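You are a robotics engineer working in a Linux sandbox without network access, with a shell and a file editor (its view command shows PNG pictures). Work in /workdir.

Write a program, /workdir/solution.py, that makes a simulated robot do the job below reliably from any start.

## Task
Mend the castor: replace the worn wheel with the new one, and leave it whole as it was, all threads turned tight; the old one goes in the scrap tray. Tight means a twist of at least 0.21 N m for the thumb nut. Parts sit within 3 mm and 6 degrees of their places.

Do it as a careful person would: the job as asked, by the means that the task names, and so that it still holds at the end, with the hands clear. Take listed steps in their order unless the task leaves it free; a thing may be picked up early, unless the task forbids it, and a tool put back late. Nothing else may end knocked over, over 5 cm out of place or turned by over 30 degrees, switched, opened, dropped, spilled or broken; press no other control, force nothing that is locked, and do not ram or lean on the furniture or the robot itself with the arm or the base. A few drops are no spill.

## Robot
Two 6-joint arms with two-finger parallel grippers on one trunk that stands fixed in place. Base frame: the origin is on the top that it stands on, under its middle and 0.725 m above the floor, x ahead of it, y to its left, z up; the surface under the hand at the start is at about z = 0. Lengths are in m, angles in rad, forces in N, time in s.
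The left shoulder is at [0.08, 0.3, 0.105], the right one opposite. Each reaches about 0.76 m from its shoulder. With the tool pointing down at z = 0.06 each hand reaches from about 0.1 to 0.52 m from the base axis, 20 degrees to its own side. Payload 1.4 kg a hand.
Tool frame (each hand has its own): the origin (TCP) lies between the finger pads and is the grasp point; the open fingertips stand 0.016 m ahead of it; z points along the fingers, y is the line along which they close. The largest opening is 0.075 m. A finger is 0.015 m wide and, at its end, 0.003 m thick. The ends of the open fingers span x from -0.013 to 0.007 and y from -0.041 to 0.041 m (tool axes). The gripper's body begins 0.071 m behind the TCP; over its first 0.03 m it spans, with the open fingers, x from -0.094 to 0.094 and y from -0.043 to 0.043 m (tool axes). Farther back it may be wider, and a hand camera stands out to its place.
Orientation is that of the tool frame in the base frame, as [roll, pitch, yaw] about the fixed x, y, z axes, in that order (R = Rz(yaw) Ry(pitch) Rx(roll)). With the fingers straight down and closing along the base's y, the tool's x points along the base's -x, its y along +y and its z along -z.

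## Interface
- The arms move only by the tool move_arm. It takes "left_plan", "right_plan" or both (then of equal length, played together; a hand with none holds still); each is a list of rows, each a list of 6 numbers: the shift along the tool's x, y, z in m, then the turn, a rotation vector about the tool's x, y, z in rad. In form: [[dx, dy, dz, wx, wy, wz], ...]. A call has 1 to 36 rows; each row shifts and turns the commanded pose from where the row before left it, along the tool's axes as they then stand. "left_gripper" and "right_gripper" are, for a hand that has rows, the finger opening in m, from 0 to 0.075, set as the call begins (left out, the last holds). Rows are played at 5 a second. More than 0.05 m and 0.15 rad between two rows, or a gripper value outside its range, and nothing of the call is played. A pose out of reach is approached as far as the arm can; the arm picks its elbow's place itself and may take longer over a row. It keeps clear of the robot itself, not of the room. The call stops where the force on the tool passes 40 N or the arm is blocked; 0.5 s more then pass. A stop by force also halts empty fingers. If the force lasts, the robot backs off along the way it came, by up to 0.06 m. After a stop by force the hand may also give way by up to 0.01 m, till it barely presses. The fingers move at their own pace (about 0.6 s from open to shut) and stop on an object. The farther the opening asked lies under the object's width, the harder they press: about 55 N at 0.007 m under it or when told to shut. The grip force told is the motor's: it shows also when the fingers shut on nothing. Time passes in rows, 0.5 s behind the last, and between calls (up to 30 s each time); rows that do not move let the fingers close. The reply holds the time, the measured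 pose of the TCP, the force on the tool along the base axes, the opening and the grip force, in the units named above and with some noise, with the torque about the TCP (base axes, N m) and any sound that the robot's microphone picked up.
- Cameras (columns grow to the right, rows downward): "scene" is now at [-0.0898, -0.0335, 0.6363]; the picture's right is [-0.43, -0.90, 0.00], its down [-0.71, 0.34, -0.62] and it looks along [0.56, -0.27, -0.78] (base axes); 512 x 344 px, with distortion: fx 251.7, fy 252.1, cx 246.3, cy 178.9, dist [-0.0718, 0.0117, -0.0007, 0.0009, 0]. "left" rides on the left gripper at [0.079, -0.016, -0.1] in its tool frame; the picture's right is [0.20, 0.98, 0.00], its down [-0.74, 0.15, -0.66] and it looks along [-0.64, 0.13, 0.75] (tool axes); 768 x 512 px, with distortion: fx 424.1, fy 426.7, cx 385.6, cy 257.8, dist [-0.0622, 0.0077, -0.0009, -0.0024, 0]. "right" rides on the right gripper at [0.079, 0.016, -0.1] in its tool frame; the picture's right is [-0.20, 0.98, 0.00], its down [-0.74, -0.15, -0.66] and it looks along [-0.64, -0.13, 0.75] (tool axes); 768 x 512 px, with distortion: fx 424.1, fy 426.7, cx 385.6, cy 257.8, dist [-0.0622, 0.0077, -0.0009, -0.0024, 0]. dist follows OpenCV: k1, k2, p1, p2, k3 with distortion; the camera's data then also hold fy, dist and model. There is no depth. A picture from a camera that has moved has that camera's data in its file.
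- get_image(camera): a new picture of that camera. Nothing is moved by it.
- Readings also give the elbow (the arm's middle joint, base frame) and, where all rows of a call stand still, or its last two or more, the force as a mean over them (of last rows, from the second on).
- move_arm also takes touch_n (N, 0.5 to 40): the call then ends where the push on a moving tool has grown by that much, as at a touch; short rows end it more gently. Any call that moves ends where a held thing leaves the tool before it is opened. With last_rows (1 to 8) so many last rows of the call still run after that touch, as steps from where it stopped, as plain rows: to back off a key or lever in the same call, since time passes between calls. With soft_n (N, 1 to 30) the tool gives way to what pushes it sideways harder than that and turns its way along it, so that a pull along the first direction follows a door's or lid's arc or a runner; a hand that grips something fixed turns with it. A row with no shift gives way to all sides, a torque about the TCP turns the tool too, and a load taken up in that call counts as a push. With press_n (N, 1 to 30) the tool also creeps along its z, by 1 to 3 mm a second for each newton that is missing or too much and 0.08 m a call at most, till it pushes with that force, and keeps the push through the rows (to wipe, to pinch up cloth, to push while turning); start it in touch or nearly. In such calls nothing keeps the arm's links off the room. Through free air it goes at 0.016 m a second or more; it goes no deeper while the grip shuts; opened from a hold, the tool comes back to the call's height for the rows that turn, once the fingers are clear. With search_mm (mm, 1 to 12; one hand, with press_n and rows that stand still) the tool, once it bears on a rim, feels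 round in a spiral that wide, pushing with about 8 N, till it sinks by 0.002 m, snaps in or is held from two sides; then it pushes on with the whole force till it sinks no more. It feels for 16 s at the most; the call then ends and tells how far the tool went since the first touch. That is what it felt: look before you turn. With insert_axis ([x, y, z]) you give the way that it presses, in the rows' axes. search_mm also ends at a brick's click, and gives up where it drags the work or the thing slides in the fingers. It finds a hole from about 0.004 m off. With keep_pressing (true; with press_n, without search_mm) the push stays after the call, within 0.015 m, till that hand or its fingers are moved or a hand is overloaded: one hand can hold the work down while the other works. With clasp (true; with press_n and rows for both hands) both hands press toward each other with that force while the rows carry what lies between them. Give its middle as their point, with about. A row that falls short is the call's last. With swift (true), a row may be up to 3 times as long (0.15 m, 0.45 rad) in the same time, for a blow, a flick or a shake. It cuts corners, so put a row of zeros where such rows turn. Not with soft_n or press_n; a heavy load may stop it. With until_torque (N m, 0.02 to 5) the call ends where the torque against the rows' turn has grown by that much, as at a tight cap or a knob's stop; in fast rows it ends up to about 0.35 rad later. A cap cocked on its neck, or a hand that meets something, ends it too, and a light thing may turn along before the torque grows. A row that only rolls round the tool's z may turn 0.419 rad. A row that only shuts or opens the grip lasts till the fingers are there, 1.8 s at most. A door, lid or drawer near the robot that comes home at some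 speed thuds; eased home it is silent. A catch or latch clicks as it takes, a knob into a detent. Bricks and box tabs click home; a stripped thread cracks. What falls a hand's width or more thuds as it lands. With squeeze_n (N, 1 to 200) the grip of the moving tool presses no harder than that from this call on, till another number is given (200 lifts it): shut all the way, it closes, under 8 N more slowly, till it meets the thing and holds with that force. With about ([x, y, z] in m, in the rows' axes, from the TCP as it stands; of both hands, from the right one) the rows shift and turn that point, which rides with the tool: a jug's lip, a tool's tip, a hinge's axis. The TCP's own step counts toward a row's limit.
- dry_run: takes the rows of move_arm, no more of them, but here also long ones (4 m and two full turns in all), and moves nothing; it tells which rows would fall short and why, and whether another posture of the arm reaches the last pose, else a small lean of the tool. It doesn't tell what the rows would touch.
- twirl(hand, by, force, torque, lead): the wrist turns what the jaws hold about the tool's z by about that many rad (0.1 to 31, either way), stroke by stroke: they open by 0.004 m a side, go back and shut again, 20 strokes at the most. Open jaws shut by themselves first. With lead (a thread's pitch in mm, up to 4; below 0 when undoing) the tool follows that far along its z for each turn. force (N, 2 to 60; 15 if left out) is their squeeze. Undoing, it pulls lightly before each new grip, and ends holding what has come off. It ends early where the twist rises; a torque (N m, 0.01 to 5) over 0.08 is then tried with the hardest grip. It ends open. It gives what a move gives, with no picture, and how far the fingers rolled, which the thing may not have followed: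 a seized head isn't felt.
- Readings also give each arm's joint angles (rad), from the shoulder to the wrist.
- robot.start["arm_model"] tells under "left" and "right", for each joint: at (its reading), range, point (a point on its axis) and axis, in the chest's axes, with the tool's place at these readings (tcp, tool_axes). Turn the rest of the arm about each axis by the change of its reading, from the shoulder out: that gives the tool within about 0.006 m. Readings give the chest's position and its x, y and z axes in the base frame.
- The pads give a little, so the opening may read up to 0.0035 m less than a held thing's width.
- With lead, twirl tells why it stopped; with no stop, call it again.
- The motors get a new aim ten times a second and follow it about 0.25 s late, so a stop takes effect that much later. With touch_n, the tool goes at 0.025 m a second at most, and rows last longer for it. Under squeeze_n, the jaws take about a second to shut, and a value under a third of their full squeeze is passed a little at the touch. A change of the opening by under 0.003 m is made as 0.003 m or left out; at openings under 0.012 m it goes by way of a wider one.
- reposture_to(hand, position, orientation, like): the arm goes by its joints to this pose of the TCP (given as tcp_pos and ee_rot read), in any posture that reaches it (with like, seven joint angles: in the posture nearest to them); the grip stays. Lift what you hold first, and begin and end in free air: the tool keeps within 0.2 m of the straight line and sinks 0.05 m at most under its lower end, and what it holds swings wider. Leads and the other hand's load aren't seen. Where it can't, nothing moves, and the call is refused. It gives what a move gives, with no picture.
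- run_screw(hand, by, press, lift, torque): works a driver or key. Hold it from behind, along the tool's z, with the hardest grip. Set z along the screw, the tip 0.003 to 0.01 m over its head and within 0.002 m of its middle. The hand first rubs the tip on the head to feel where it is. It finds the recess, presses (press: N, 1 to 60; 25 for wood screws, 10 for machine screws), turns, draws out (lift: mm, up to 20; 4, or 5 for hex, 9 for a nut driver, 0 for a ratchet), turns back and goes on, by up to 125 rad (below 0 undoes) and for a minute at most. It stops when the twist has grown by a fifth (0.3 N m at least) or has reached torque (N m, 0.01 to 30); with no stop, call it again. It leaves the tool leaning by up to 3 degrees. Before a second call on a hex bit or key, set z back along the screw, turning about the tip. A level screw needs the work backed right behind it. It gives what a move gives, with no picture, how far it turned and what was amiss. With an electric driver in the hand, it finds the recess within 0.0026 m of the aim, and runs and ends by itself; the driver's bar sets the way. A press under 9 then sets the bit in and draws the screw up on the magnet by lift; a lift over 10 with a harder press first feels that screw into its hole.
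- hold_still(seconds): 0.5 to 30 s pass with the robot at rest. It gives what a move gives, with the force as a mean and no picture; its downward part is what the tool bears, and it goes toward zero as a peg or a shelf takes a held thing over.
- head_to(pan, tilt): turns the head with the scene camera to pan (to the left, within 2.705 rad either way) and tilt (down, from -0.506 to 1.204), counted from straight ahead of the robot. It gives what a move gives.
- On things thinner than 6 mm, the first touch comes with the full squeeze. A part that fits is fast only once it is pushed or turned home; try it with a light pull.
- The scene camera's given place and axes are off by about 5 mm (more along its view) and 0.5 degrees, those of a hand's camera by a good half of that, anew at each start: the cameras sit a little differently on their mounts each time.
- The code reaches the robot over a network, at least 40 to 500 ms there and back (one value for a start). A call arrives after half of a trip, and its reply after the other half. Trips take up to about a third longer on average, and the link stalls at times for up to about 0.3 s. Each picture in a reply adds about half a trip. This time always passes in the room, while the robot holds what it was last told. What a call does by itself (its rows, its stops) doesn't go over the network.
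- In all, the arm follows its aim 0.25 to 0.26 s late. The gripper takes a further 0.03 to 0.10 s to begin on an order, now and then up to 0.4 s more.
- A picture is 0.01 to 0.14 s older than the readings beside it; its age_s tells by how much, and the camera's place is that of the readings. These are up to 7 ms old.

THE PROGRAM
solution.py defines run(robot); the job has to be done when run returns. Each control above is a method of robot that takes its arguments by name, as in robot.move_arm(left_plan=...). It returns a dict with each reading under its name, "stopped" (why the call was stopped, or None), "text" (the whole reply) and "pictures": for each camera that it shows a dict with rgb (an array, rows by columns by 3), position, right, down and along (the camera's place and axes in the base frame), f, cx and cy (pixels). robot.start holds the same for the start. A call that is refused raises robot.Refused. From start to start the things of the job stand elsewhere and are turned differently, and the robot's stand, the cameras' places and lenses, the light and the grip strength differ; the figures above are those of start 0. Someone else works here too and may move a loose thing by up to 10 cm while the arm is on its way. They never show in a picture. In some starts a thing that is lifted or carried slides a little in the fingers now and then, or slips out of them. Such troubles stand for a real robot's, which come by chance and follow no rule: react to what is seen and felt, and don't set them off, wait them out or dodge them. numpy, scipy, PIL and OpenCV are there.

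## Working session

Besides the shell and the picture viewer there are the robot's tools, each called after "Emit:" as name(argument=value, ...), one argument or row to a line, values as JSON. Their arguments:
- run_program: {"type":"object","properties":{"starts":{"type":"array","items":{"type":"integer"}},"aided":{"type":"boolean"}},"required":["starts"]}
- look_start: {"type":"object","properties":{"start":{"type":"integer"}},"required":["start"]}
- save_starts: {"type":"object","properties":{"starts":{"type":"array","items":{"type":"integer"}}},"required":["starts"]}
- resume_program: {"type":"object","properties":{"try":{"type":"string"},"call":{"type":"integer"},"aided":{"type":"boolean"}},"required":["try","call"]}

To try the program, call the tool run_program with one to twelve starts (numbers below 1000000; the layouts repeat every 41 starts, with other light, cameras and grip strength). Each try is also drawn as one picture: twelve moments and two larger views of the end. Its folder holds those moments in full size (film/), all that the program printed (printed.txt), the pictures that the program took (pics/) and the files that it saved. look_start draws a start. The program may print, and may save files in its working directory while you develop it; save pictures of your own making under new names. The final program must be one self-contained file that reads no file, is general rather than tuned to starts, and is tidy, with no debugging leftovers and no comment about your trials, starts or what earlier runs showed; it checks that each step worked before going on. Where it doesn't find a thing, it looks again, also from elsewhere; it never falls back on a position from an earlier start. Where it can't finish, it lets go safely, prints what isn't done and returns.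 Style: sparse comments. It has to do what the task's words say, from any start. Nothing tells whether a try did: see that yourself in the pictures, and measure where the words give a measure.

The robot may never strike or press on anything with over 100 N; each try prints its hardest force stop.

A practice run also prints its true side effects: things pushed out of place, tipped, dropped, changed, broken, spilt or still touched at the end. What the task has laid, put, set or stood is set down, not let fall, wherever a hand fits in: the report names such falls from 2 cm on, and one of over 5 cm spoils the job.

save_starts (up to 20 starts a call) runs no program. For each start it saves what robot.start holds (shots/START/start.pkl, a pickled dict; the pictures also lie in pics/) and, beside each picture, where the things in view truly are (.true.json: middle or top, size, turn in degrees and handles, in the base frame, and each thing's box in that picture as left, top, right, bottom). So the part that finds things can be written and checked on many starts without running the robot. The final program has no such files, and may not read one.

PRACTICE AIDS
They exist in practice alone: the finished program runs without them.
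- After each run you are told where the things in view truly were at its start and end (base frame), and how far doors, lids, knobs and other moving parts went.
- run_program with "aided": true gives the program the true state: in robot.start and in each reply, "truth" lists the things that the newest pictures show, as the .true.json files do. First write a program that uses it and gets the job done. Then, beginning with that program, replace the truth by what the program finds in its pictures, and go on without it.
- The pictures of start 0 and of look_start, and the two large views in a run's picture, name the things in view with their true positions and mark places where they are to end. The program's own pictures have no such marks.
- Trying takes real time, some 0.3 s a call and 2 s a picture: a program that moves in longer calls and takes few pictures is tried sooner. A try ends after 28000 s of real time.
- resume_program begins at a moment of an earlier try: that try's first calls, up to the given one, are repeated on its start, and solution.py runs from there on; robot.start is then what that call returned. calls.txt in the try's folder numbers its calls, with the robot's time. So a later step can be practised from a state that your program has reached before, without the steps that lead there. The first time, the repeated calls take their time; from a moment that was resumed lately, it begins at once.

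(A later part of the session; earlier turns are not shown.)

Emit:
run_program(
  starts=[194,195,198,200,201,204,206,208,209,210,222,224],
  aided=true,
)

```text
start 194: the program ran to its end; ended at 1162 s after 750 calls; force stops 0; side effects: none; picture: runs/060_start194/film.png
truly, at the start (base frame, m): new wheel middle [0.225, 0.35, 0.031], turned 119.0 degrees; side plate middle [0.3, -0.059, 0.099], turned -90.0 degrees; thumb nut middle [0.3, -0.103, 0.111], turned -90.0 degrees; thumb nut middle [0.3, -0.015, 0.111], turned -90.0 degrees; yellow axle cap middle [0.3, -0.015, 0.126], turned -90.0 degrees; worn wheel middle [0.3, -0.015, 0.059], turned -90.0 degrees; scrap tray top [0.31, -0.35, 0.013], turned -90.0 degrees; scrap tray middle [0.31, -0.35, 0.023], turned -90.0 degrees; castor fork in its holder middle [0.3, -0.078, 0.068], turned -90.0 degrees; repair board middle [0.32, -0.015, 0.005], turned -90.0 degrees; castor leaflet middle [0.599, 0.031, 0.133], turned -86.0 degrees; yut throwing stick middle [0.43, 0.682, 0.046], turned -90.0 degrees; yut throwing stick middle [0.43, 0.714, 0.046], turned -90.0 degrees; game tray middle [0.43, 0.73, 0.05], turned -180.0 degrees
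truly, at the end (base frame, m): new wheel middle [0.3, -0.014, 0.059], turned -11.0 degrees; side plate middle [0.3, -0.059, 0.099], turned -90.0 degrees; thumb nut middle [0.3, -0.103, 0.111], turned -19.0 degrees; thumb nut middle [0.3, -0.015, 0.111], turned -6.0 degrees; yellow axle cap middle [0.3, -0.015, 0.126], turned -94.0 degrees; worn wheel middle [0.308, -0.349, 0.035], turned -152.0 degrees; scrap tray top [0.31, -0.35, 0.013], turned -90.0 degrees; scrap tray middle [0.31, -0.35, 0.023], turned -90.0 degrees; castor fork in its holder middle [0.3, -0.077, 0.068], turned -90.0 degrees; ginger sweet carton back flap middle [0.365, -0.645, 0.215], turned to 106.0 degrees (shut 0.0, open 108.0); repair board middle [0.32, -0.015, 0.005], turned -90.0 degrees; yut throwing stick middle [0.43, 0.682, 0.046], turned -90.0 degrees; yut throwing stick middle [0.43, 0.714, 0.046], turned -90.0 degrees
truly, parts that move: ginger sweet carton left flap turns from 0 (shut) to 108 (open) degrees: 100 at the start, 100 to 100 on the way, 100 at the end; ginger sweet carton back flap turns from 0 (shut) to 108 (open) degrees: 106 at the start, 106 to 106 on the way, 106 at the end
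@ DROP cap step 0 [-127.3  -56.6  129.8]
Trying again: the cap slipped out of the fingers.
@ DROP spacer step 11 [  0.    0.2 129.8]
Trying again: the spacer slipped out of the fingers.
@ DROP cap step 15 [-69.3 -20.6 156.2]
Trying again: the cap slipped out of the fingers.
The castor has its new wheel, and the worn one is in the scrap tray.

start 195: the program ran to its end; ended at 1241 s after 762 calls; force stops 0; side effects: none; picture: runs/060_start195/film.png
truly, at the start (base frame, m): new wheel middle [0.28, 0.358, 0.028], turned -105.0 degrees; side plate middle [0.3, -0.159, 0.099], turned -90.0 degrees; thumb nut middle [0.3, -0.203, 0.111], turned -90.0 degrees; thumb nut middle [0.3, -0.115, 0.111], turned -90.0 degrees; yellow axle cap middle [0.3, -0.115, 0.126], turned -90.0 degrees; worn wheel middle [0.3, -0.115, 0.059], turned -90.0 degrees; castor fork in its holder middle [0.3, -0.178, 0.068], turned -90.0 degrees; scrap tray middle [0.31, -0.45, 0.023], turned -90.0 degrees; repair board middle [0.32, -0.115, 0.005], turned -90.0 degrees; castor leaflet middle [0.58, -0.083, 0.133], turned -82.0 degrees; yut throwing stick middle [0.43, 0.582, 0.046], turned -90.0 degrees; yut throwing stick middle [0.43, 0.614, 0.046], turned -90.0 degrees; game tray middle [0.43, 0.63, 0.05], turned -180.0 degrees; yut throwing stick middle [0.43, 0.646, 0.046], turned -90.0 degrees; yut throwing stick middle [0.43, 0.678, 0.046], turned -90.0 degrees; new year envelope middle [0.65, 0.65, 0.036], its own corners [[0.597, 0.564, 0.035], [0.687, 0.556, 0.035], [0.703, 0.736, 0.035], [0.613, 0.744, 0.035]], 100% lying open
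truly, at the end (base frame, m): new wheel middle [0.3, -0.115, 0.059], turned -175.0 degrees; white spacer middle [0.3, -0.116, 0.087], turned -78.0 degrees; side plate middle [0.299, -0.159, 0.099], turned -90.0 degrees; thumb nut middle [0.3, -0.203, 0.111], turned 145.0 degrees; thumb nut middle [0.3, -0.115, 0.111], turned 9.0 degrees; yellow axle cap middle [0.3, -0.115, 0.126], turned -61.0 degrees; worn wheel middle [0.309, -0.451, 0.035], turned -149.0 degrees; scrap tray top [0.31, -0.45, 0.013], turned -90.0 degrees; scrap tray middle [0.31, -0.45, 0.023], turned -90.0 degrees; castor fork in its holder middle [0.3, -0.178, 0.068], turned -90.0 degrees; repair board middle [0.32, -0.115, 0.005], turned -90.0 degrees; yut throwing stick middle [0.43, 0.614, 0.046], turned -90.0 degrees; game tray middle [0.43, 0.63, 0.05], turned -180.0 degrees; yut throwing stick middle [0.43, 0.646, 0.046], turned -90.0 degrees; yut throwing stick middle [0.43, 0.678, 0.046], turned -90.0 degrees
truly, parts that move: ginger sweet carton back flap turns from 0 (shut) to 108 (open) degrees: 106 at the start, 106 to 106 on the way, 106 at the end
@ DROP cap step 0 [-128.7   60.1   -0.6]
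Trying again: the cap slipped out of the fingers.
@ DROP spacer step 11 [ -0.3  -0.6 114.1]
Trying again: the spacer slipped out of the fingers.
@ DROP side plate step 12 [ 88.8 141.8  44. ]
Trying again: the side plate slipped out of the fingers.
@ DROP cap step 15 [-56.3  97.  151.8]
Trying again: the cap slipped out of the fingers.
The castor has its new wheel, and the worn one is in the scrap tray.

start 198: the program ran to its end; ended at 1201 s after 719 calls; force stops 0; side effects: none; picture: runs/060_start198/film.png
truly, at the start (base frame, m): new wheel middle [0.252, 0.369, 0.031], turned -132.0 degrees; side plate middle [0.25, -0.109, 0.099], turned -90.0 degrees; thumb nut middle [0.25, -0.153, 0.111], turned -90.0 degrees; thumb nut middle [0.25, -0.065, 0.111], turned -90.0 degrees; yellow axle cap middle [0.25, -0.065, 0.126], turned -90.0 degrees; worn wheel middle [0.25, -0.065, 0.059], turned -90.0 degrees; scrap tray middle [0.26, -0.4, 0.023], turned -90.0 degrees; castor fork in its holder middle [0.25, -0.128, 0.068], turned -90.0 degrees; castor leaflet middle [0.531, -0.096, 0.133], turned -86.0 degrees; repair board middle [0.27, -0.065, 0.005], turned -90.0 degrees; yut throwing stick middle [0.38, 0.632, 0.046], turned -90.0 degrees; yut throwing stick middle [0.38, 0.664, 0.046], turned -90.0 degrees; game tray middle [0.38, 0.68, 0.05], turned -180.0 degrees; yut throwing stick middle [0.38, 0.696, 0.046], turned -90.0 degrees; ginger sweet carton back flap middle [0.315, -0.695, 0.215], turned to 106.0 degrees (shut 0.0, open 108.0); yut throwing stick middle [0.38, 0.728, 0.046], turned -90.0 degrees
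truly, at the end (base frame, m): new wheel middle [0.25, -0.065, 0.059], turned 146.0 degrees; side plate middle [0.249, -0.11, 0.099], turned 90.0 degrees; thumb nut middle [0.25, -0.154, 0.111], turned 40.0 degrees; thumb nut middle [0.25, -0.066, 0.111], turned -118.0 degrees; yellow axle cap middle [0.25, -0.066, 0.126], turned -95.0 degrees; worn wheel middle [0.259, -0.402, 0.035], turned -167.0 degrees; scrap tray top [0.26, -0.4, 0.013], turned -90.0 degrees; scrap tray middle [0.26, -0.4, 0.023], turned -90.0 degrees; castor fork in its holder middle [0.25, -0.128, 0.068], turned -90.0 degrees; repair board middle [0.27, -0.065, 0.005], turned -90.0 degrees; yut throwing stick middle [0.38, 0.632, 0.046], turned -90.0 degrees; ginger sweet carton back flap middle [0.315, -0.695, 0.215], turned to 106.0 degrees (shut 0.0, open 108.0); yut throwing stick middle [0.38, 0.664, 0.046], turned -90.0 degrees; game tray middle [0.38, 0.68, 0.05], turned -180.0 degrees; castor leaflet middle [0.531, -0.096, 0.133], turned -86.0 degrees; yut throwing stick middle [0.38, 0.696, 0.046], turned -90.0 degrees
truly, parts that move: ginger sweet carton back flap turns from 0 (shut) to 108 (open) degrees: 106 at the start, 106 to 106 on the way, 106 at the end
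@ DROP cap step 0 [-54.4 106.9  98. ]
Trying again: the cap slipped out of the fingers.
@ DROP axle nut step 1 [ 73.2 103.2  62.4]
Trying again: the axle nut slipped out of the fingers.
@ DROP side plate step 3 [ 52.2 141.8 160.3]
Trying again: the side plate slipped out of the fingers.
The castor has its new wheel, and the worn one is in the scrap tray.

start 200: the program ran to its end; ended at 1383 s after 791 calls; force stops 0; side effects: none; picture: runs/060_start200/film.png
truly, at the start (base frame, m): new wheel middle [0.24, 0.433, 0.031], turned 135.0 degrees; side plate middle [0.3, -0.059, 0.099], turned -90.0 degrees; thumb nut middle [0.3, -0.103, 0.111], turned -90.0 degrees; thumb nut middle [0.3, -0.015, 0.111], turned -90.0 degrees; yellow axle cap middle [0.3, -0.015, 0.126], turned -90.0 degrees; worn wheel middle [0.3, -0.015, 0.059], turned -90.0 degrees; scrap tray top [0.31, -0.35, 0.013], turned -90.0 degrees; scrap tray middle [0.31, -0.35, 0.023], turned -90.0 degrees; castor fork in its holder middle [0.3, -0.078, 0.068], turned -90.0 degrees; castor leaflet middle [0.567, -0.107, 0.133], turned -89.0 degrees; repair board middle [0.32, -0.015, 0.005], turned -90.0 degrees; yut throwing stick middle [0.43, 0.682, 0.046], turned -90.0 degrees; yut throwing stick middle [0.43, 0.714, 0.046], turned -90.0 degrees; game tray middle [0.43, 0.73, 0.05], turned -180.0 degrees
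truly, at the end (base frame, m): new wheel middle [0.3, -0.015, 0.059], turned 49.0 degrees; side plate middle [0.3, -0.058, 0.099], turned -90.0 degrees; thumb nut middle [0.3, -0.103, 0.111], turned -110.0 degrees; thumb nut middle [0.3, -0.015, 0.111], turned -25.0 degrees; yellow axle cap middle [0.3, -0.015, 0.126], turned -75.0 degrees; worn wheel middle [0.311, -0.35, 0.035], turned -149.0 degrees; scrap tray top [0.31, -0.35, 0.013], turned -90.0 degrees; scrap tray middle [0.31, -0.35, 0.023], turned -90.0 degrees; castor fork in its holder middle [0.3, -0.078, 0.068], turned -90.0 degrees; ginger sweet carton back flap middle [0.365, -0.645, 0.215], turned to 106.0 degrees (shut 0.0, open 108.0); repair board middle [0.32, -0.015, 0.005], turned -90.0 degrees; yut throwing stick middle [0.43, 0.682, 0.046], turned -90.0 degrees; castor leaflet middle [0.567, -0.107, 0.133], turned -89.0 degrees; ginger sweet carton left flap middle [0.274, -0.78, 0.216], turned to 100.0 degrees (shut 0.0, open 108.0)
truly, parts that move: ginger sweet carton back flap turns from 0 (shut) to 108 (open) degrees: 106 at the start, 106 to 106 on the way, 106 at the end; ginger sweet carton left flap turns from 0 (shut) to 108 (open) degrees: 100 at the start, 100 to 100 on the way, 100 at the end
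@ DROP cap step 0 [-69.9 -34.3 157.2]
Trying again: the cap slipped out of the fingers.
@ DROP rear nut step 2 [  94.  -199.2   81.3]
Trying again: the rear nut slipped out of the fingers.
@ DROP side plate step 12 [ 73.5 113.8  27.4]
Trying again: the side plate slipped out of the fingers.
@ DROP rear nut step 13 [ -1.2 -86.9 110.2]
Trying again: the rear nut slipped out of the fingers.
The castor has its new wheel, and the worn one is in the scrap tray.

start 201: the program ran to its end; ended at 1479 s after 857 calls; force stops 0; side effects: castor worn was dropped, not set down; picture: runs/060_start201/film.png
truly, at the start (base frame, m): new wheel middle [0.253, 0.375, 0.031], turned -107.0 degrees; side plate middle [0.3, -0.009, 0.099], turned -90.0 degrees; thumb nut middle [0.3, -0.053, 0.111], turned -90.0 degrees; thumb nut middle [0.3, 0.035, 0.111], turned -90.0 degrees; yellow axle cap middle [0.3, 0.035, 0.126], turned -90.0 degrees; worn wheel middle [0.3, 0.035, 0.059], turned -90.0 degrees; scrap tray top [0.31, -0.3, 0.013], turned -90.0 degrees; scrap tray middle [0.31, -0.3, 0.023], turned -90.0 degrees; castor fork in its holder middle [0.3, -0.028, 0.068], turned -90.0 degrees; repair board middle [0.32, 0.035, 0.005], turned -90.0 degrees; ginger sweet carton back flap middle [0.365, -0.595, 0.215], turned to 106.0 degrees (shut 0.0, open 108.0); castor leaflet middle [0.622, -0.005, 0.133], turned -92.0 degrees; ginger sweet carton middle [0.365, -0.73, 0.125], turned 0.0 degrees; ginger sweet carton right flap middle [0.454, -0.73, 0.216], turned to 98.0 degrees (shut 0.0, open 108.0); yut throwing stick middle [0.43, 0.732, 0.046], turned -90.0 degrees
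truly, at the end (base frame, m): new wheel middle [0.3, 0.036, 0.059], turned -172.0 degrees; side plate middle [0.299, -0.008, 0.099], turned -90.0 degrees; thumb nut middle [0.3, -0.053, 0.111], turned 16.0 degrees; thumb nut middle [0.3, 0.035, 0.111], turned 43.0 degrees; yellow axle cap middle [0.3, 0.035, 0.126], turned -74.0 degrees; worn wheel middle [0.312, -0.294, 0.035], turned -120.0 degrees; scrap tray top [0.31, -0.3, 0.013], turned -90.0 degrees; scrap tray middle [0.31, -0.3, 0.023], turned -90.0 degrees; ginger sweet carton back flap middle [0.365, -0.595, 0.215], turned to 106.0 degrees (shut 0.0, open 108.0); castor fork in its holder middle [0.3, -0.027, 0.068], turned -90.0 degrees; repair board middle [0.32, 0.035, 0.005], turned -90.0 degrees; ginger sweet carton left flap middle [0.274, -0.73, 0.216], turned to 100.0 degrees (shut 0.0, open 108.0); ginger sweet bag middle [0.364, -0.732, 0.132], turned 0.0 degrees; ginger sweet carton middle [0.365, -0.73, 0.125], turned 0.0 degrees
truly, parts that move: ginger sweet carton back flap turns from 0 (shut) to 108 (open) degrees: 106 at the start, 106 to 106 on the way, 106 at the end; ginger sweet carton right flap turns from 0 (shut) to 108 (open) degrees: 98 at the start, 98 to 98 on the way, 98 at the end; ginger sweet carton left flap turns from 0 (shut) to 108 (open) degrees: 100 at the start, 100 to 100 on the way, 100 at the end
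@ DROP cap step 0 [  0.2  -0.8 149.6]
Trying again: the cap slipped out of the fingers.
@ DROP axle nut step 1 [ 40.3 158.2  96.6]
Trying again: the axle nut slipped out of the fingers.
@ DROP worn wheel step 5 [  43.7 -262.3  167.1]
Trying again: the worn wheel slipped out of the fingers.
@ DROP cap step 15 [  0.3   0.  127.4]
Trying again: the cap slipped out of the fingers.
The castor has its new wheel, and the worn one is in the scrap tray.

start 204: the program ran to its end; ended at 1492 s after 835 calls; force stops 0; side effects: castor nut1 was dropped, not set down; castor nut0 was dropped, not set down; castor plate was dropped, not set down; picture: runs/060_start204/film.png
truly, at the start (base frame, m): new wheel middle [0.271, 0.515, 0.031], turned 74.0 degrees; side plate middle [0.3, 0.041, 0.099], turned -90.0 degrees; thumb nut middle [0.3, -0.003, 0.111], turned -90.0 degrees; thumb nut middle [0.3, 0.085, 0.111], turned -90.0 degrees; yellow axle cap middle [0.3, 0.085, 0.126], turned -90.0 degrees; worn wheel middle [0.3, 0.085, 0.059], turned -90.0 degrees; scrap tray top [0.31, -0.25, 0.013], turned -90.0 degrees; scrap tray middle [0.31, -0.25, 0.023], turned -90.0 degrees; repair board middle [0.32, 0.085, 0.005], turned -90.0 degrees; ginger sweet carton back flap middle [0.365, -0.545, 0.215], turned to 106.0 degrees (shut 0.0, open 108.0); castor leaflet middle [0.609, 0.09, 0.133], turned -85.0 degrees; castor fork in its holder middle [0.3, 0.022, 0.068], turned -90.0 degrees; ginger sweet carton middle [0.365, -0.68, 0.125], turned 0.0 degrees; ginger sweet bag middle [0.364, -0.682, 0.132], turned 0.0 degrees; ginger sweet carton right flap middle [0.454, -0.68, 0.216], turned to 98.0 degrees (shut 0.0, open 108.0); ginger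 sweet carton left flap middle [0.274, -0.68, 0.216], turned to 100.0 degrees (shut 0.0, open 108.0)
truly, at the end (base frame, m): new wheel middle [0.3, 0.086, 0.059], turned -13.0 degrees; side plate middle [0.3, 0.042, 0.099], turned 90.0 degrees; thumb nut middle [0.3, -0.002, 0.111], turned -48.0 degrees; thumb nut middle [0.3, 0.086, 0.111], turned 130.0 degrees; yellow axle cap middle [0.3, 0.086, 0.126], turned -98.0 degrees; worn wheel middle [0.309, -0.252, 0.035], turned -137.0 degrees; scrap tray top [0.31, -0.25, 0.013], turned -90.0 degrees; scrap tray middle [0.31, -0.25, 0.023], turned -90.0 degrees; ginger sweet carton back flap middle [0.365, -0.545, 0.215], turned to 106.0 degrees (shut 0.0, open 108.0); repair board middle [0.32, 0.085, 0.005], turned -90.0 degrees; ginger sweet carton left flap middle [0.274, -0.68, 0.216], turned to 100.0 degrees (shut 0.0, open 108.0); ginger sweet bag middle [0.364, -0.682, 0.132], turned 0.0 degrees; ginger sweet carton middle [0.365, -0.68, 0.125], turned 0.0 degrees; castor fork in its holder middle [0.3, 0.023, 0.068], turned -90.0 degrees; ginger sweet carton right flap middle [0.454, -0.68, 0.216], turned to 98.0 degrees (shut 0.0, open 108.0)
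truly, parts that move: ginger sweet carton back flap turns from 0 (shut) to 108 (open) degrees: 106 at the start, 106 to 106 on the way, 106 at the end; ginger sweet carton right flap turns from 0 (shut) to 108 (open) degrees: 98 at the start, 98 to 98 on the way, 98 at the end; ginger sweet carton left flap turns from 0 (shut) to 108 (open) degrees: 100 at the start, 100 to 100 on the way, 100 at the end
@ DROP cap step 0 [ -1.9 119.8  13.4]
Trying again: the cap slipped out of the fingers.
@ DROP rear nut step 2 [-122.   -38.9  152.3]
Trying again: the rear nut slipped out of the fingers.
@ DROP side plate step 12 [ 81.8 198.6 160.3]
Trying again: the side plate slipped out of the fingers.
@ DROP rear nut step 13 [-119.6  -44.7  106.9]
Trying again: the rear nut slipped out of the fingers.
@ DROP axle nut step 14 [ 41.7  86.4 152.3]
Trying again: the axle nut slipped out of the fingers.
@ DROP cap step 15 [ -0.2   0.5 138.6]
Trying again: the cap slipped out of the fingers.
The castor has its new wheel, and the worn one is in the scrap tray.

start 206: the program ran to its end; ended at 1400 s after 765 calls; force stops 0; side effects: none; picture: runs/060_start206/film.png
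truly, at the start (base frame, m): new wheel middle [0.235, 0.388, 0.031], turned -81.0 degrees; side plate middle [0.25, -0.009, 0.099], turned -90.0 degrees; thumb nut middle [0.25, -0.053, 0.111], turned -90.0 degrees; thumb nut middle [0.25, 0.035, 0.111], turned -90.0 degrees; yellow axle cap middle [0.25, 0.035, 0.126], turned -90.0 degrees; worn wheel middle [0.25, 0.035, 0.059], turned -90.0 degrees; scrap tray top [0.26, -0.3, 0.013], turned -90.0 degrees; scrap tray middle [0.26, -0.3, 0.023], turned -90.0 degrees; castor leaflet middle [0.546, 0.115, 0.133], turned -91.0 degrees; castor fork in its holder middle [0.25, -0.028, 0.068], turned -90.0 degrees; repair board middle [0.27, 0.035, 0.005], turned -90.0 degrees; ginger sweet carton middle [0.315, -0.73, 0.125], turned 0.0 degrees; yut throwing stick middle [0.38, 0.732, 0.046], turned -90.0 degrees
truly, at the end (base frame, m): new wheel middle [0.25, 0.035, 0.059], turned 142.0 degrees; side plate middle [0.25, -0.008, 0.099], turned -90.0 degrees; thumb nut middle [0.25, -0.053, 0.111], turned 33.0 degrees; thumb nut middle [0.407, 0.139, 0.014], turned 171.0 degrees; yellow axle cap middle [0.246, 0.155, 0.017], turned -43.0 degrees; worn wheel middle [0.258, -0.299, 0.035], turned -151.0 degrees; scrap tray top [0.26, -0.3, 0.013], turned -90.0 degrees; scrap tray middle [0.26, -0.3, 0.023], turned -90.0 degrees; ginger sweet carton back flap middle [0.315, -0.595, 0.215], turned to 106.0 degrees (shut 0.0, open 108.0); castor fork in its holder middle [0.25, -0.027, 0.068], turned -90.0 degrees; repair board middle [0.27, 0.035, 0.005], turned -90.0 degrees; ginger sweet bag middle [0.314, -0.732, 0.132], turned 0.0 degrees; ginger sweet carton middle [0.315, -0.73, 0.125], turned 0.0 degrees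; castor leaflet middle [0.546, 0.115, 0.133], turned -91.0 degrees
truly, parts that move: ginger sweet carton back flap turns from 0 (shut) to 108 (open) degrees: 106 at the start, 106 to 106 on the way, 106 at the end; ginger sweet carton left flap turns from 0 (shut) to 108 (open) degrees: 100 at the start, 100 to 100 on the way, 100 at the end; ginger sweet carton right flap turns from 0 (shut) to 108 (open) degrees: 98 at the start, 98 to 98 on the way, 98 at the end
@ DROP rear nut step 2 [  87.7 -200.    19.1]
Trying again: the rear nut slipped out of the fingers.
@ DROP axle nut step 14 [ 44.2  46.9 152.8]
Trying again: the axle nut slipped out of the fingers.
Trying again: no hand can get at the axle nut.
Trying again: no hand can get at the axle nut.
Trying again: no hand can get at the axle nut.
Trying again: no hand can get at the axle nut.
Trying again: no hand can get at the axle nut.
Trying again: no hand can get at the axle nut.
Trying again: no hand can get at the axle nut.
Stopped: the axle nut failed too often. Not done: install the axle nut, install the cap, check the worn wheel.

start 208: the program ran to its end; ended at 1471 s after 893 calls; force stops 0; side effects: none; picture: runs/060_start208/film.png
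truly, at the start (base frame, m): new wheel middle [0.257, 0.381, 0.031], turned -5.0 degrees; side plate middle [0.3, -0.059, 0.099], turned -90.0 degrees; thumb nut middle [0.3, -0.103, 0.111], turned -90.0 degrees; thumb nut middle [0.3, -0.015, 0.111], turned -90.0 degrees; yellow axle cap middle [0.3, -0.015, 0.126], turned -90.0 degrees; worn wheel middle [0.3, -0.015, 0.059], turned -90.0 degrees; scrap tray top [0.31, -0.35, 0.013], turned -90.0 degrees; scrap tray middle [0.31, -0.35, 0.023], turned -90.0 degrees; castor fork in its holder middle [0.3, -0.078, 0.068], turned -90.0 degrees; repair board middle [0.32, -0.015, 0.005], turned -90.0 degrees; castor leaflet middle [0.628, 0.012, 0.133], turned -90.0 degrees; yut throwing stick middle [0.43, 0.682, 0.046], turned -90.0 degrees; yut throwing stick middle [0.43, 0.714, 0.046], turned -90.0 degrees; game tray middle [0.43, 0.73, 0.05], turned -180.0 degrees
truly, at the end (base frame, m): new wheel middle [0.298, -0.015, 0.059], turned -76.0 degrees; side plate middle [0.299, -0.06, 0.099], turned -89.0 degrees; thumb nut middle [0.299, -0.104, 0.111], turned -110.0 degrees; thumb nut middle [0.299, -0.016, 0.111], turned -127.0 degrees; yellow axle cap middle [0.299, -0.016, 0.126], turned -95.0 degrees; worn wheel middle [0.305, -0.349, 0.035], turned -153.0 degrees; scrap tray top [0.309, -0.35, 0.013], turned -90.0 degrees; scrap tray middle [0.309, -0.35, 0.023], turned -90.0 degrees; castor fork in its holder middle [0.299, -0.078, 0.068], turned -90.0 degrees; ginger sweet carton back flap middle [0.365, -0.645, 0.215], turned to 106.0 degrees (shut 0.0, open 108.0); repair board middle [0.319, -0.015, 0.005], turned -90.0 degrees; yut throwing stick middle [0.43, 0.682, 0.046], turned -90.0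 degrees; yut throwing stick middle [0.43, 0.714, 0.046], turned -90.0 degrees
truly, parts that move: ginger sweet carton left flap turns from 0 (shut) to 108 (open) degrees: 100 at the start, 100 to 100 on the way, 100 at the end; ginger sweet carton back flap turns from 0 (shut) to 108 (open) degrees: 106 at the start, 106 to 106 on the way, 106 at the end
@ DROP cap step 0 [-53.5 105.6  63.6]
Trying again: the cap slipped out of the fingers.
@ DROP axle nut step 1 [  0.2  -0.4 151. ]
Trying again: the axle nut slipped out of the fingers.
Trying again: the right arm was stopped: stopped in row 13 (right hand): the held thing left the tool; the commanded pose is now the measured one.
Trying again: the right arm was stopped: stopped in row 13 (right hand): the held thing left the tool; the commanded pose is now the measured one.
Trying again: the right arm was stopped: stopped in row 13 (right hand): the held thing left the tool; the commanded pose is now the measured one.
Trying again: the right arm was stopped: stopped in row 13 (right hand): the held thing left the tool; the commanded pose is now the measured one.
Trying again: the right arm was stopped: stopped in row 13 (right hand): the held thing left the tool; the commanded pose is now the measured one.
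Trying again: the right arm was stopped: stopped in row 13 (right hand): the held thing left the tool; the commanded pose is now the measured one.
@ DROP cap step 15 [  2.8   3.3 150.3]
Trying again: the cap slipped out of the fingers.
The castor has its new wheel, and the worn one is in the scrap tray.

start 209: the program ran to its end; ended at 1480 s after 906 calls; force stops 0; side effects: none; picture: runs/060_start209/film.png
truly, at the start (base frame, m): new wheel middle [0.214, 0.371, 0.031], turned 69.0 degrees; side plate middle [0.25, -0.059, 0.099], turned -90.0 degrees; thumb nut middle [0.25, -0.103, 0.111], turned -90.0 degrees; thumb nut middle [0.25, -0.015, 0.111], turned -90.0 degrees; yellow axle cap middle [0.25, -0.015, 0.126], turned -90.0 degrees; worn wheel middle [0.25, -0.015, 0.059], turned -90.0 degrees; scrap tray top [0.26, -0.35, 0.013], turned -90.0 degrees; scrap tray middle [0.26, -0.35, 0.023], turned -90.0 degrees; castor leaflet middle [0.547, -0.106, 0.133], turned -90.0 degrees; castor fork in its holder middle [0.25, -0.078, 0.068], turned -90.0 degrees; repair board middle [0.27, -0.015, 0.005], turned -90.0 degrees; ginger sweet carton back flap middle [0.315, -0.645, 0.215], turned to 106.0 degrees (shut 0.0, open 108.0); yut throwing stick middle [0.38, 0.682, 0.046], turned -90.0 degrees; yut throwing stick middle [0.38, 0.714, 0.046], turned -90.0 degrees; game tray middle [0.38, 0.73, 0.05], turned -180.0 degrees
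truly, at the end (base frame, m): new wheel middle [0.25, -0.015, 0.059], turned -79.0 degrees; side plate middle [0.25, -0.059, 0.099], turned -90.0 degrees; thumb nut middle [0.25, -0.103, 0.111], turned 35.0 degrees; thumb nut middle [0.25, -0.015, 0.111], turned 150.0 degrees; yellow axle cap middle [0.25, -0.015, 0.126], turned -60.0 degrees; worn wheel middle [0.262, -0.349, 0.035], turned -165.0 degrees; scrap tray top [0.26, -0.35, 0.013], turned -90.0 degrees; scrap tray middle [0.26, -0.35, 0.023], turned -90.0 degrees; castor fork in its holder middle [0.25, -0.078, 0.068], turned -90.0 degrees; ginger sweet carton back flap middle [0.315, -0.645, 0.215], turned to 106.0 degrees (shut 0.0, open 108.0); repair board middle [0.27, -0.015, 0.005], turned -90.0 degrees; yut throwing stick middle [0.38, 0.682, 0.046], turned -90.0 degrees; castor leaflet middle [0.547, -0.106, 0.133], turned -90.0 degrees; yut throwing stick middle [0.38, 0.714, 0.046], turned -90.0 degrees; game tray middle [0.38, 0.73, 0.05], turned -180.0 degrees; ginger sweet carton left flap middle [0.224, -0.78, 0.216], turned to 100.0 degrees (shut 0.0, open 108.0)
truly, parts that move: ginger sweet carton back flap turns from 0 (shut) to 108 (open) degrees: 106 at the start, 106 to 106 on the way, 106 at the end; ginger sweet carton left flap turns from 0 (shut) to 108 (open) degrees: 100 at the start, 100 to 100 on the way, 100 at the end
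@ DROP spacer step 4 [ 22.5 157.6  80.3]
Trying again: the spacer slipped out of the fingers.
@ DROP spacer step 11 [ 23.6 150.6  79.8]
Trying again: the spacer slipped out of the fingers.
@ DROP side plate step 12 [ 65.4  39.5 159.6]
Trying again: the side plate slipped out of the fingers.
Trying again: the side plate slipped out of the fingers.
The castor has its new wheel, and the worn one is in the scrap tray.

start 210: the program ran to its end; ended at 2127 s after 1082 calls; force stops 0; side effects: none; picture: runs/060_start210/film.png
truly, at the start (base frame, m): new wheel middle [0.302, 0.513, 0.031], turned 99.0 degrees; side plate middle [0.3, 0.041, 0.099], turned -90.0 degrees; thumb nut middle [0.3, -0.003, 0.111], turned -90.0 degrees; thumb nut middle [0.3, 0.085, 0.111], turned -90.0 degrees; yellow axle cap middle [0.3, 0.085, 0.126], turned -90.0 degrees; worn wheel middle [0.3, 0.085, 0.059], turned -90.0 degrees; scrap tray top [0.31, -0.25, 0.013], turned -90.0 degrees; scrap tray middle [0.31, -0.25, 0.023], turned -90.0 degrees; castor leaflet middle [0.574, 0.189, 0.133], turned -85.0 degrees; repair board middle [0.32, 0.085, 0.005], turned -90.0 degrees; castor fork in its holder middle [0.3, 0.022, 0.068], turned -90.0 degrees; mackerel tin middle [0.67, -0.65, 0.115], turned -10.0 degrees
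truly, at the end (base frame, m): new wheel middle [0.301, 0.086, 0.059], turned 11.0 degrees; side plate middle [0.301, 0.042, 0.099], turned -90.0 degrees; thumb nut middle [0.3, -0.003, 0.111], turned -166.0 degrees; thumb nut middle [0.301, 0.085, 0.111], turned 33.0 degrees; yellow axle cap middle [0.301, 0.085, 0.126], turned 64.0 degrees; worn wheel middle [0.31, -0.25, 0.035], turned -136.0 degrees; scrap tray top [0.31, -0.25, 0.013], turned -90.0 degrees; scrap tray middle [0.31, -0.25, 0.023], turned -90.0 degrees; ginger sweet carton back flap middle [0.365, -0.545, 0.215], turned to 106.0 degrees (shut 0.0, open 108.0); repair board middle [0.32, 0.085, 0.005], turned -90.0 degrees; ginger sweet carton left flap middle [0.274, -0.68, 0.216], turned to 100.0 degrees (shut 0.0, open 108.0); ginger sweet bag middle [0.364, -0.682, 0.132], turned 0.0 degrees; ginger sweet carton middle [0.365, -0.68, 0.125], turned 0.0 degrees; castor fork in its holder middle [0.3, 0.023, 0.068], turned -90.0 degrees; castor leaflet middle [0.574, 0.189, 0.133], turned -85.0 degrees
truly, parts that move: ginger sweet carton back flap turns from 0 (shut) to 108 (open) degrees: 106 at the start, 106 to 106 on the way, 106 at the end; ginger sweet carton right flap turns from 0 (shut) to 108 (open) degrees: 98 at the start, 98 to 98 on the way, 98 at the end; ginger sweet carton left flap turns from 0 (shut) to 108 (open) degrees: 100 at the start, 100 to 100 on the way, 100 at the end
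@ DROP cap step 0 [  4.   69.5 150. ]
Trying again: the cap slipped out of the fingers.
@ DROP side plate step 3 [ 47.7  84.3 159.3]
Trying again: the side plate slipped out of the fingers.
Trying again: no hand can get at the side plate.
@ DROP rear nut step 13 [-58.8 -71.2 161.3]
Trying again: the rear nut slipped out of the fingers.
Trying again: the cap came down on something.
The castor has its new wheel, and the worn one is in the scrap tray.

start 222: the program crashed; ended at 3570 s after 1260 calls; force stops 2, the hardest at 47 N; side effects: castor wheel was dropped, not set down; castor nut1 was dropped, not set down; castor plate was dropped, not set down; picture: runs/060_start222/film.png
truly, at the start (base frame, m): new wheel middle [0.305, 0.372, 0.031], turned 41.0 degrees; side plate middle [0.3, -0.109, 0.099], turned -90.0 degrees; thumb nut middle [0.3, -0.153, 0.111], turned -90.0 degrees; thumb nut middle [0.3, -0.065, 0.111], turned -90.0 degrees; yellow axle cap middle [0.3, -0.065, 0.126], turned -90.0 degrees; worn wheel middle [0.3, -0.065, 0.059], turned -90.0 degrees; scrap tray top [0.31, -0.4, 0.013], turned -90.0 degrees; scrap tray middle [0.31, -0.4, 0.023], turned -90.0 degrees; castor fork in its holder middle [0.3, -0.128, 0.068], turned -90.0 degrees; repair board middle [0.32, -0.065, 0.005], turned -90.0 degrees; castor leaflet middle [0.585, -0.03, 0.133], turned -81.0 degrees; yut throwing stick middle [0.43, 0.632, 0.046], turned -90.0 degrees; yut throwing stick middle [0.43, 0.664, 0.046], turned -90.0 degrees; game tray middle [0.43, 0.68, 0.05], turned -180.0 degrees; yut throwing stick middle [0.43, 0.696, 0.046], turned -90.0 degrees; ginger sweet carton back flap middle [0.365, -0.695, 0.215], turned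 to 106.0 degrees (shut 0.0, open 108.0)
truly, at the end (base frame, m): new wheel middle [0.3, -0.065, 0.059], turned -31.0 degrees; white spacer middle [0.301, -0.065, 0.087], turned -124.0 degrees; side plate middle [0.3, -0.109, 0.099], turned 90.0 degrees; thumb nut middle [0.3, -0.153, 0.111], turned 32.0 degrees; thumb nut middle [0.3, -0.065, 0.111], turned 54.0 degrees; worn wheel middle [0.307, -0.397, 0.035], turned -154.0 degrees; scrap tray top [0.31, -0.4, 0.013], turned -90.0 degrees; ginger sweet carton back flap middle [0.365, -0.695, 0.215], turned to 106.0 degrees (shut 0.0, open 108.0); ginger sweet carton left flap middle [0.274, -0.83, 0.216], turned to 100.0 degrees (shut 0.0, open 108.0); ginger sweet bag middle [0.364, -0.832, 0.132], turned 0.0 degrees; ginger sweet carton middle [0.365, -0.83, 0.125], turned 0.0 degrees; scrap tray middle [0.31, -0.4, 0.023], turned -90.0 degrees; bench gift bag middle [0.155, -0.98, 0.204]; yut throwing stick middle [0.43, 0.632, 0.046], turned -90.0 degrees; ginger sweet carton right flap middle [0.454, -0.83, 0.216], turned to 98.0 degrees (shut 0.0, open 108.0); yut throwing stick middle [0.43, 0.664, 0.046], turned -90.0 degrees
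truly, parts that move: ginger sweet carton back flap turns from 0 (shut) to 108 (open) degrees: 106 at the start, 106 to 106 on the way, 106 at the end; ginger sweet carton left flap turns from 0 (shut) to 108 (open) degrees: 100 at the start, 100 to 100 on the way, 100 at the end; ginger sweet carton right flap turns from 0 (shut) to 108 (open) degrees: 98 at the start, 98 to 98 on the way, 98 at the end
@ DROP cap step 0 [  0.9   0.9 148.1]
Trying again: the cap slipped out of the fingers.
@ DROP axle nut step 1 [ 24.2  86.4 151.7]
Trying again: the axle nut slipped out of the fingers.
@ DROP side plate step 3 [  2.1  70.1 159.8]
Trying again: the side plate slipped out of the fingers.
@ DROP new wheel step 10 [  0.9 435.5 114.9]
Trying again: the new wheel slipped out of the fingers.
@ DROP spacer step 11 [ -0.2  -0.2 104.1]
Trying again: the spacer slipped out of the fingers.
Trying again: the cap could not be gripped.
Trying again: the cap could not be gripped.
Trying again: the cap was not found.
dev time limit

start 224: the program ran to its end; ended at 521 s after 269 calls; force stops 0; side effects: none; picture: runs/060_start224/film.png
truly, at the start (base frame, m): new wheel middle [0.23, 0.044, 0.031], turned -65.0 degrees; side plate middle [0.3, -0.159, 0.099], turned -90.0 degrees; thumb nut middle [0.3, -0.203, 0.111], turned -90.0 degrees; thumb nut middle [0.3, -0.115, 0.111], turned -90.0 degrees; yellow axle cap middle [0.3, -0.115, 0.126], turned -90.0 degrees; worn wheel middle [0.3, -0.115, 0.059], turned -90.0 degrees; castor fork in its holder middle [0.3, -0.178, 0.068], turned -90.0 degrees; scrap tray middle [0.31, -0.45, 0.023], turned -90.0 degrees; repair board middle [0.32, -0.115, 0.005], turned -90.0 degrees; castor leaflet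 middle [0.598, -0.169, 0.133], turned -87.0 degrees; yut throwing stick middle [0.43, 0.582, 0.046], turned -90.0 degrees; yut throwing stick middle [0.43, 0.614, 0.046], turned -90.0 degrees; game tray middle [0.43, 0.63, 0.05], turned -180.0 degrees; yut throwing stick middle [0.43, 0.646, 0.046], turned -90.0 degrees; new year envelope middle [0.65, 0.65, 0.036], its own corners [[0.597, 0.564, 0.035], [0.687, 0.556, 0.035], [0.703, 0.736, 0.035], [0.613, 0.744, 0.035]], 100% lying open
truly, at the end (base frame, m): new wheel middle [0.23, 0.044, 0.031], turned -65.0 degrees; white spacer middle [0.3, -0.115, 0.087], turned -90.0 degrees; side plate middle [0.3, -0.159, 0.099], turned -90.0 degrees; thumb nut middle [0.3, -0.203, 0.111], turned -90.0 degrees; thumb nut middle [0.3, -0.115, 0.118], turned 58.0 degrees; yellow axle cap middle [0.339, -0.045, 0.017], turned -105.0 degrees; worn wheel middle [0.3, -0.115, 0.059], turned -90.0 degrees; scrap tray top [0.31, -0.45, 0.013], turned -90.0 degrees; scrap tray middle [0.31, -0.45, 0.023], turned -90.0 degrees; castor fork in its holder middle [0.3, -0.178, 0.068], turned -90.0 degrees; repair board middle [0.32, -0.115, 0.005], turned -90.0 degrees; yut throwing stick middle [0.43, 0.614, 0.046], turned -90.0 degrees; game tray middle [0.43, 0.63, 0.05], turned -180.0 degrees; yut throwing stick middle [0.43, 0.646, 0.046], turned -90.0 degrees; yut throwing stick middle [0.43, 0.678, 0.046], turned -90.0 degrees; castor leaflet middle [0.598, -0.169, 0.133], turned -87.0 degrees
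truly, parts that move: ginger sweet carton back flap turns from 0 (shut) to 108 (open) degrees: 106 at the start, 106 to 106 on the way, 106 at the end
@ DROP cap step 0 [ 34.   66.8 152.9]
Trying again: the cap slipped out of the fingers.
@ DROP axle nut step 1 [  0.4  -0.3 135.4]
Trying again: the axle nut slipped out of the fingers.
Trying again: the right arm was stopped: stopped in row 11 (right hand): the held thing left the tool; the commanded pose is now the measured one.
Trying again: the right arm was stopped: stopped in row 12 (right hand): the held thing left the tool; the commanded pose is now the measured one.
Trying again: the right arm was stopped: stopped in row 10 (right hand): the held thing left the tool; the commanded pose is now the measured one.
Trying again: the right arm was stopped: stopped in row 17 (right hand): the held thing left the tool; the commanded pose is now the measured one.
Trying again: the right arm was stopped: stopped in row 12 (right hand): the held thing left the tool; the commanded pose is now the measured one.
Trying again: the right arm was stopped: stopped in row 17 (right hand): the held thing left the tool; the commanded pose is now the measured one.
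Trying again: the right arm was stopped: stopped in row 12 (right hand): the held thing left the tool; the commanded pose is now the measured one.
Stopped: the axle nut failed too often. Not done: remove the axle nut, remove the rear nut, remove the side plate, remove the spacer, scrap the worn wheel, gather the spacer, gather the rear nut, gather the axle nut, gather the cap, install the new wheel, install the spacer, install the side plate, install the rear nut, install the axle nut, install the cap, check the worn wheel.
```

```bash
cd /workdir && cp solution_052.py solution.py; for s in 224; do awk '/DROP axle/,0' runs/060_start$s/log.txt | cut -c1-180 | head -32; done; echo ======; awk '/DROP axle/,0' runs/060_start208/log.txt | grep -E "proud|Trying|truth|STEP" | cut -c1-120 | head -40; echo =====; grep -hE "SHOVE|shoved" runs/060_*/log.txt | cut -c1-150 | uniq -c
```

```text
@ DROP axle nut step 1 [  0.4  -0.3 135.4]
Trying again: the axle nut slipped out of the fingers.
RECOVER axle nut
SAVED r28 373.6
     truth thumb nut [  0. -88. 111.] -90.0 0
     truth thumb nut [  0.  -1. 118.] 59.0 0
  lift None -> [  0.6  -2.2 189.9] F [-2.9 -1.  -3.2]
L28 r t378 sc 0.68/435 inn [ 0.7 -0.5  0.2] 0.3 tcp [ -4.7  -4.9 179.9]
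  proud axle nut 7.0 0.64/58
     truth thumb nut [  0. -88. 111.] -90.0 0
     truth thumb nut [  0.   0. 118.] 58.0 0
L29 r t380 sc 0.72/515 inn [ 0.4 -0.4 -0.2] 0.0 tcp [ -0.5  -0.9 156.5]
L30 r t382 sc 0.70/485 inn [ 0.2 -0.2  0.2] 0.1 tcp [  0.1   0.  138.3]
   ! stopped in row 11 (right hand): the held thing left the tool; the commanded pose is now the measured one []
Trying again: the right arm was stopped: stopped in row 11 (right hand): the held thing left the tool; the commanded pose is now the measured one.
RECOVER axle nut
SAVED r31 390.9
     truth thumb nut [  0. -88. 111.] -90.0 0
     truth thumb nut [  0.   0. 118.] 58.0 0
  lift None -> [ 18.6   5.1 158.9] F [-1.1 -1.2 -1.1]
L31 r t398 sc 0.68/442 inn [ 0.   0.7 -0.3] 0.1 tcp [ -4.3  -4.  178.3]
  proud axle nut 6.6 0.65/59
     truth thumb nut [  0. -88. 111.] -90.0 0
     truth thumb nut [  0.   0. 118.] 61.0 0
L32 r t400 sc 0.72/515 inn [-0.5  0.   0.2] 0.2 tcp [ -1.5  -1.6 155.3]
L33 r t402 sc 0.70/496 inn [0.  0.3 0.1] 0.1 tcp [ -1.3  -1.  137.8]
   ! stopped in row 12 (right hand): the held thing left the tool; the commanded pose is now the measured one []
Trying again: the right arm was stopped: stopped in row 12 (right hand): the held thing left the tool; the commanded pose is now the measured one.
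RECOVER axle nut
SAVED r34 412.2
     truth thumb nut [  0. -88. 111.] -90.0 0
     truth thumb nut [  0.   0. 118.] 61.0 0
======
Trying again: the axle nut slipped out of the fingers.
     truth thumb nut [  0. -88. 111.] -90.0 0
     truth thumb nut [  0.   0. 118.] 42.0 0
  proud axle nut 7.0 0.71/64
     truth thumb nut [  0. -88. 111.] -90.0 0
     truth thumb nut [  0.   0. 118.] 41.0 0
Trying again: the right arm was stopped: stopped in row 13 (right hand): the held thing left the tool; the commanded pos
     truth thumb nut [  0. -88. 111.] -90.0 0
     truth thumb nut [  0.   0. 118.] 41.0 0
  proud axle nut 7.0 0.74/67
     truth thumb nut [  0. -88. 111.] -90.0 0
     truth thumb nut [  0.   0. 118.] 41.0 0
Trying again: the right arm was stopped: stopped in row 13 (right hand): the held thing left the tool; the commanded pos
     truth thumb nut [  0. -88. 111.] -90.0 0
     truth thumb nut [  0.   0. 118.] 41.0 0
  proud axle nut 7.6 0.69/76
     truth thumb nut [  0. -88. 111.] -90.0 0
     truth thumb nut [  0.   0. 118.] 38.0 0
Trying again: the right arm was stopped: stopped in row 13 (right hand): the held thing left the tool; the commanded pos
     truth thumb nut [  0. -88. 111.] -90.0 0
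     truth thumb nut [  0.   0. 118.] 38.0 0
  proud axle nut 7.3 0.70/77
     truth thumb nut [  0. -88. 111.] -90.0 0
     truth thumb nut [  0.   0. 118.] 40.0 0
Trying again: the right arm was stopped: stopped in row 13 (right hand): the held thing left the tool; the commanded pos
     truth thumb nut [  0. -88. 111.] -90.0 0
     truth thumb nut [  0.   0. 118.] 40.0 0
  proud axle nut 6.9 0.73/66
     truth thumb nut [  0. -88. 111.] -90.0 0
     truth thumb nut [  0.   0. 118.] 40.0 0
Trying again: the right arm was stopped: stopped in row 13 (right hand): the held thing left the tool; the commanded pos
     truth thumb nut [  0. -88. 111.] -90.0 0
     truth thumb nut [  0.   0. 118.] 40.0 0
  proud axle nut 6.9 0.74/67
     truth thumb nut [  0. -88. 111.] -90.0 0
     truth thumb nut [  0.   0. 118.] 38.0 0
Trying again: the right arm was stopped: stopped in row 13 (right hand): the held thing left the tool; the commanded pos
     truth thumb nut [  0. -88. 111.] -90.0 0
     truth thumb nut [  0.   0. 118.] 38.0 0
  proud axle nut 6.9 0.75/68
=====
      1 SHOVE axle nut none
      1   shoved False None
      1 SHOVE axle nut none
      1   shoved False None
      1 SHOVE axle nut none
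      1   shoved False None
      1 SHOVE axle nut none
      1   shoved False None
      1 SHOVE axle nut none
      1   shoved False None
      1 SHOVE axle nut none
      1   shoved False None
      1 SHOVE axle nut none
      1   shoved False None
      1 SHOVE side plate none
      1   shoved False None
      1 SHOVE cap left gap 6 lean 0.0 from [-120.   588.7    3.2] by [ 27.4 102.4   0. ]
      1   shoved True None
      1 SHOVE cap left gap 6 lean 0.0 from [-124.6  625.2   12.2] by [  0. 106.   0.]
      1   shoved True None
      1 SHOVE cap left gap 6 lean 0.0 from [-114.2  583.9    6.3] by [ 27.4 102.4   0. ]
      1   shoved True None
      1 SHOVE cap left gap 6 lean 0.0 from [-86.3 577.8   4.5] by [  0. 116.   0.]
      1   shoved True None
      1 SHOVE cap left gap 6 lean 0.0 from [-154.8  583.3    6.7] by [ 27.4 102.4   0. ]
```

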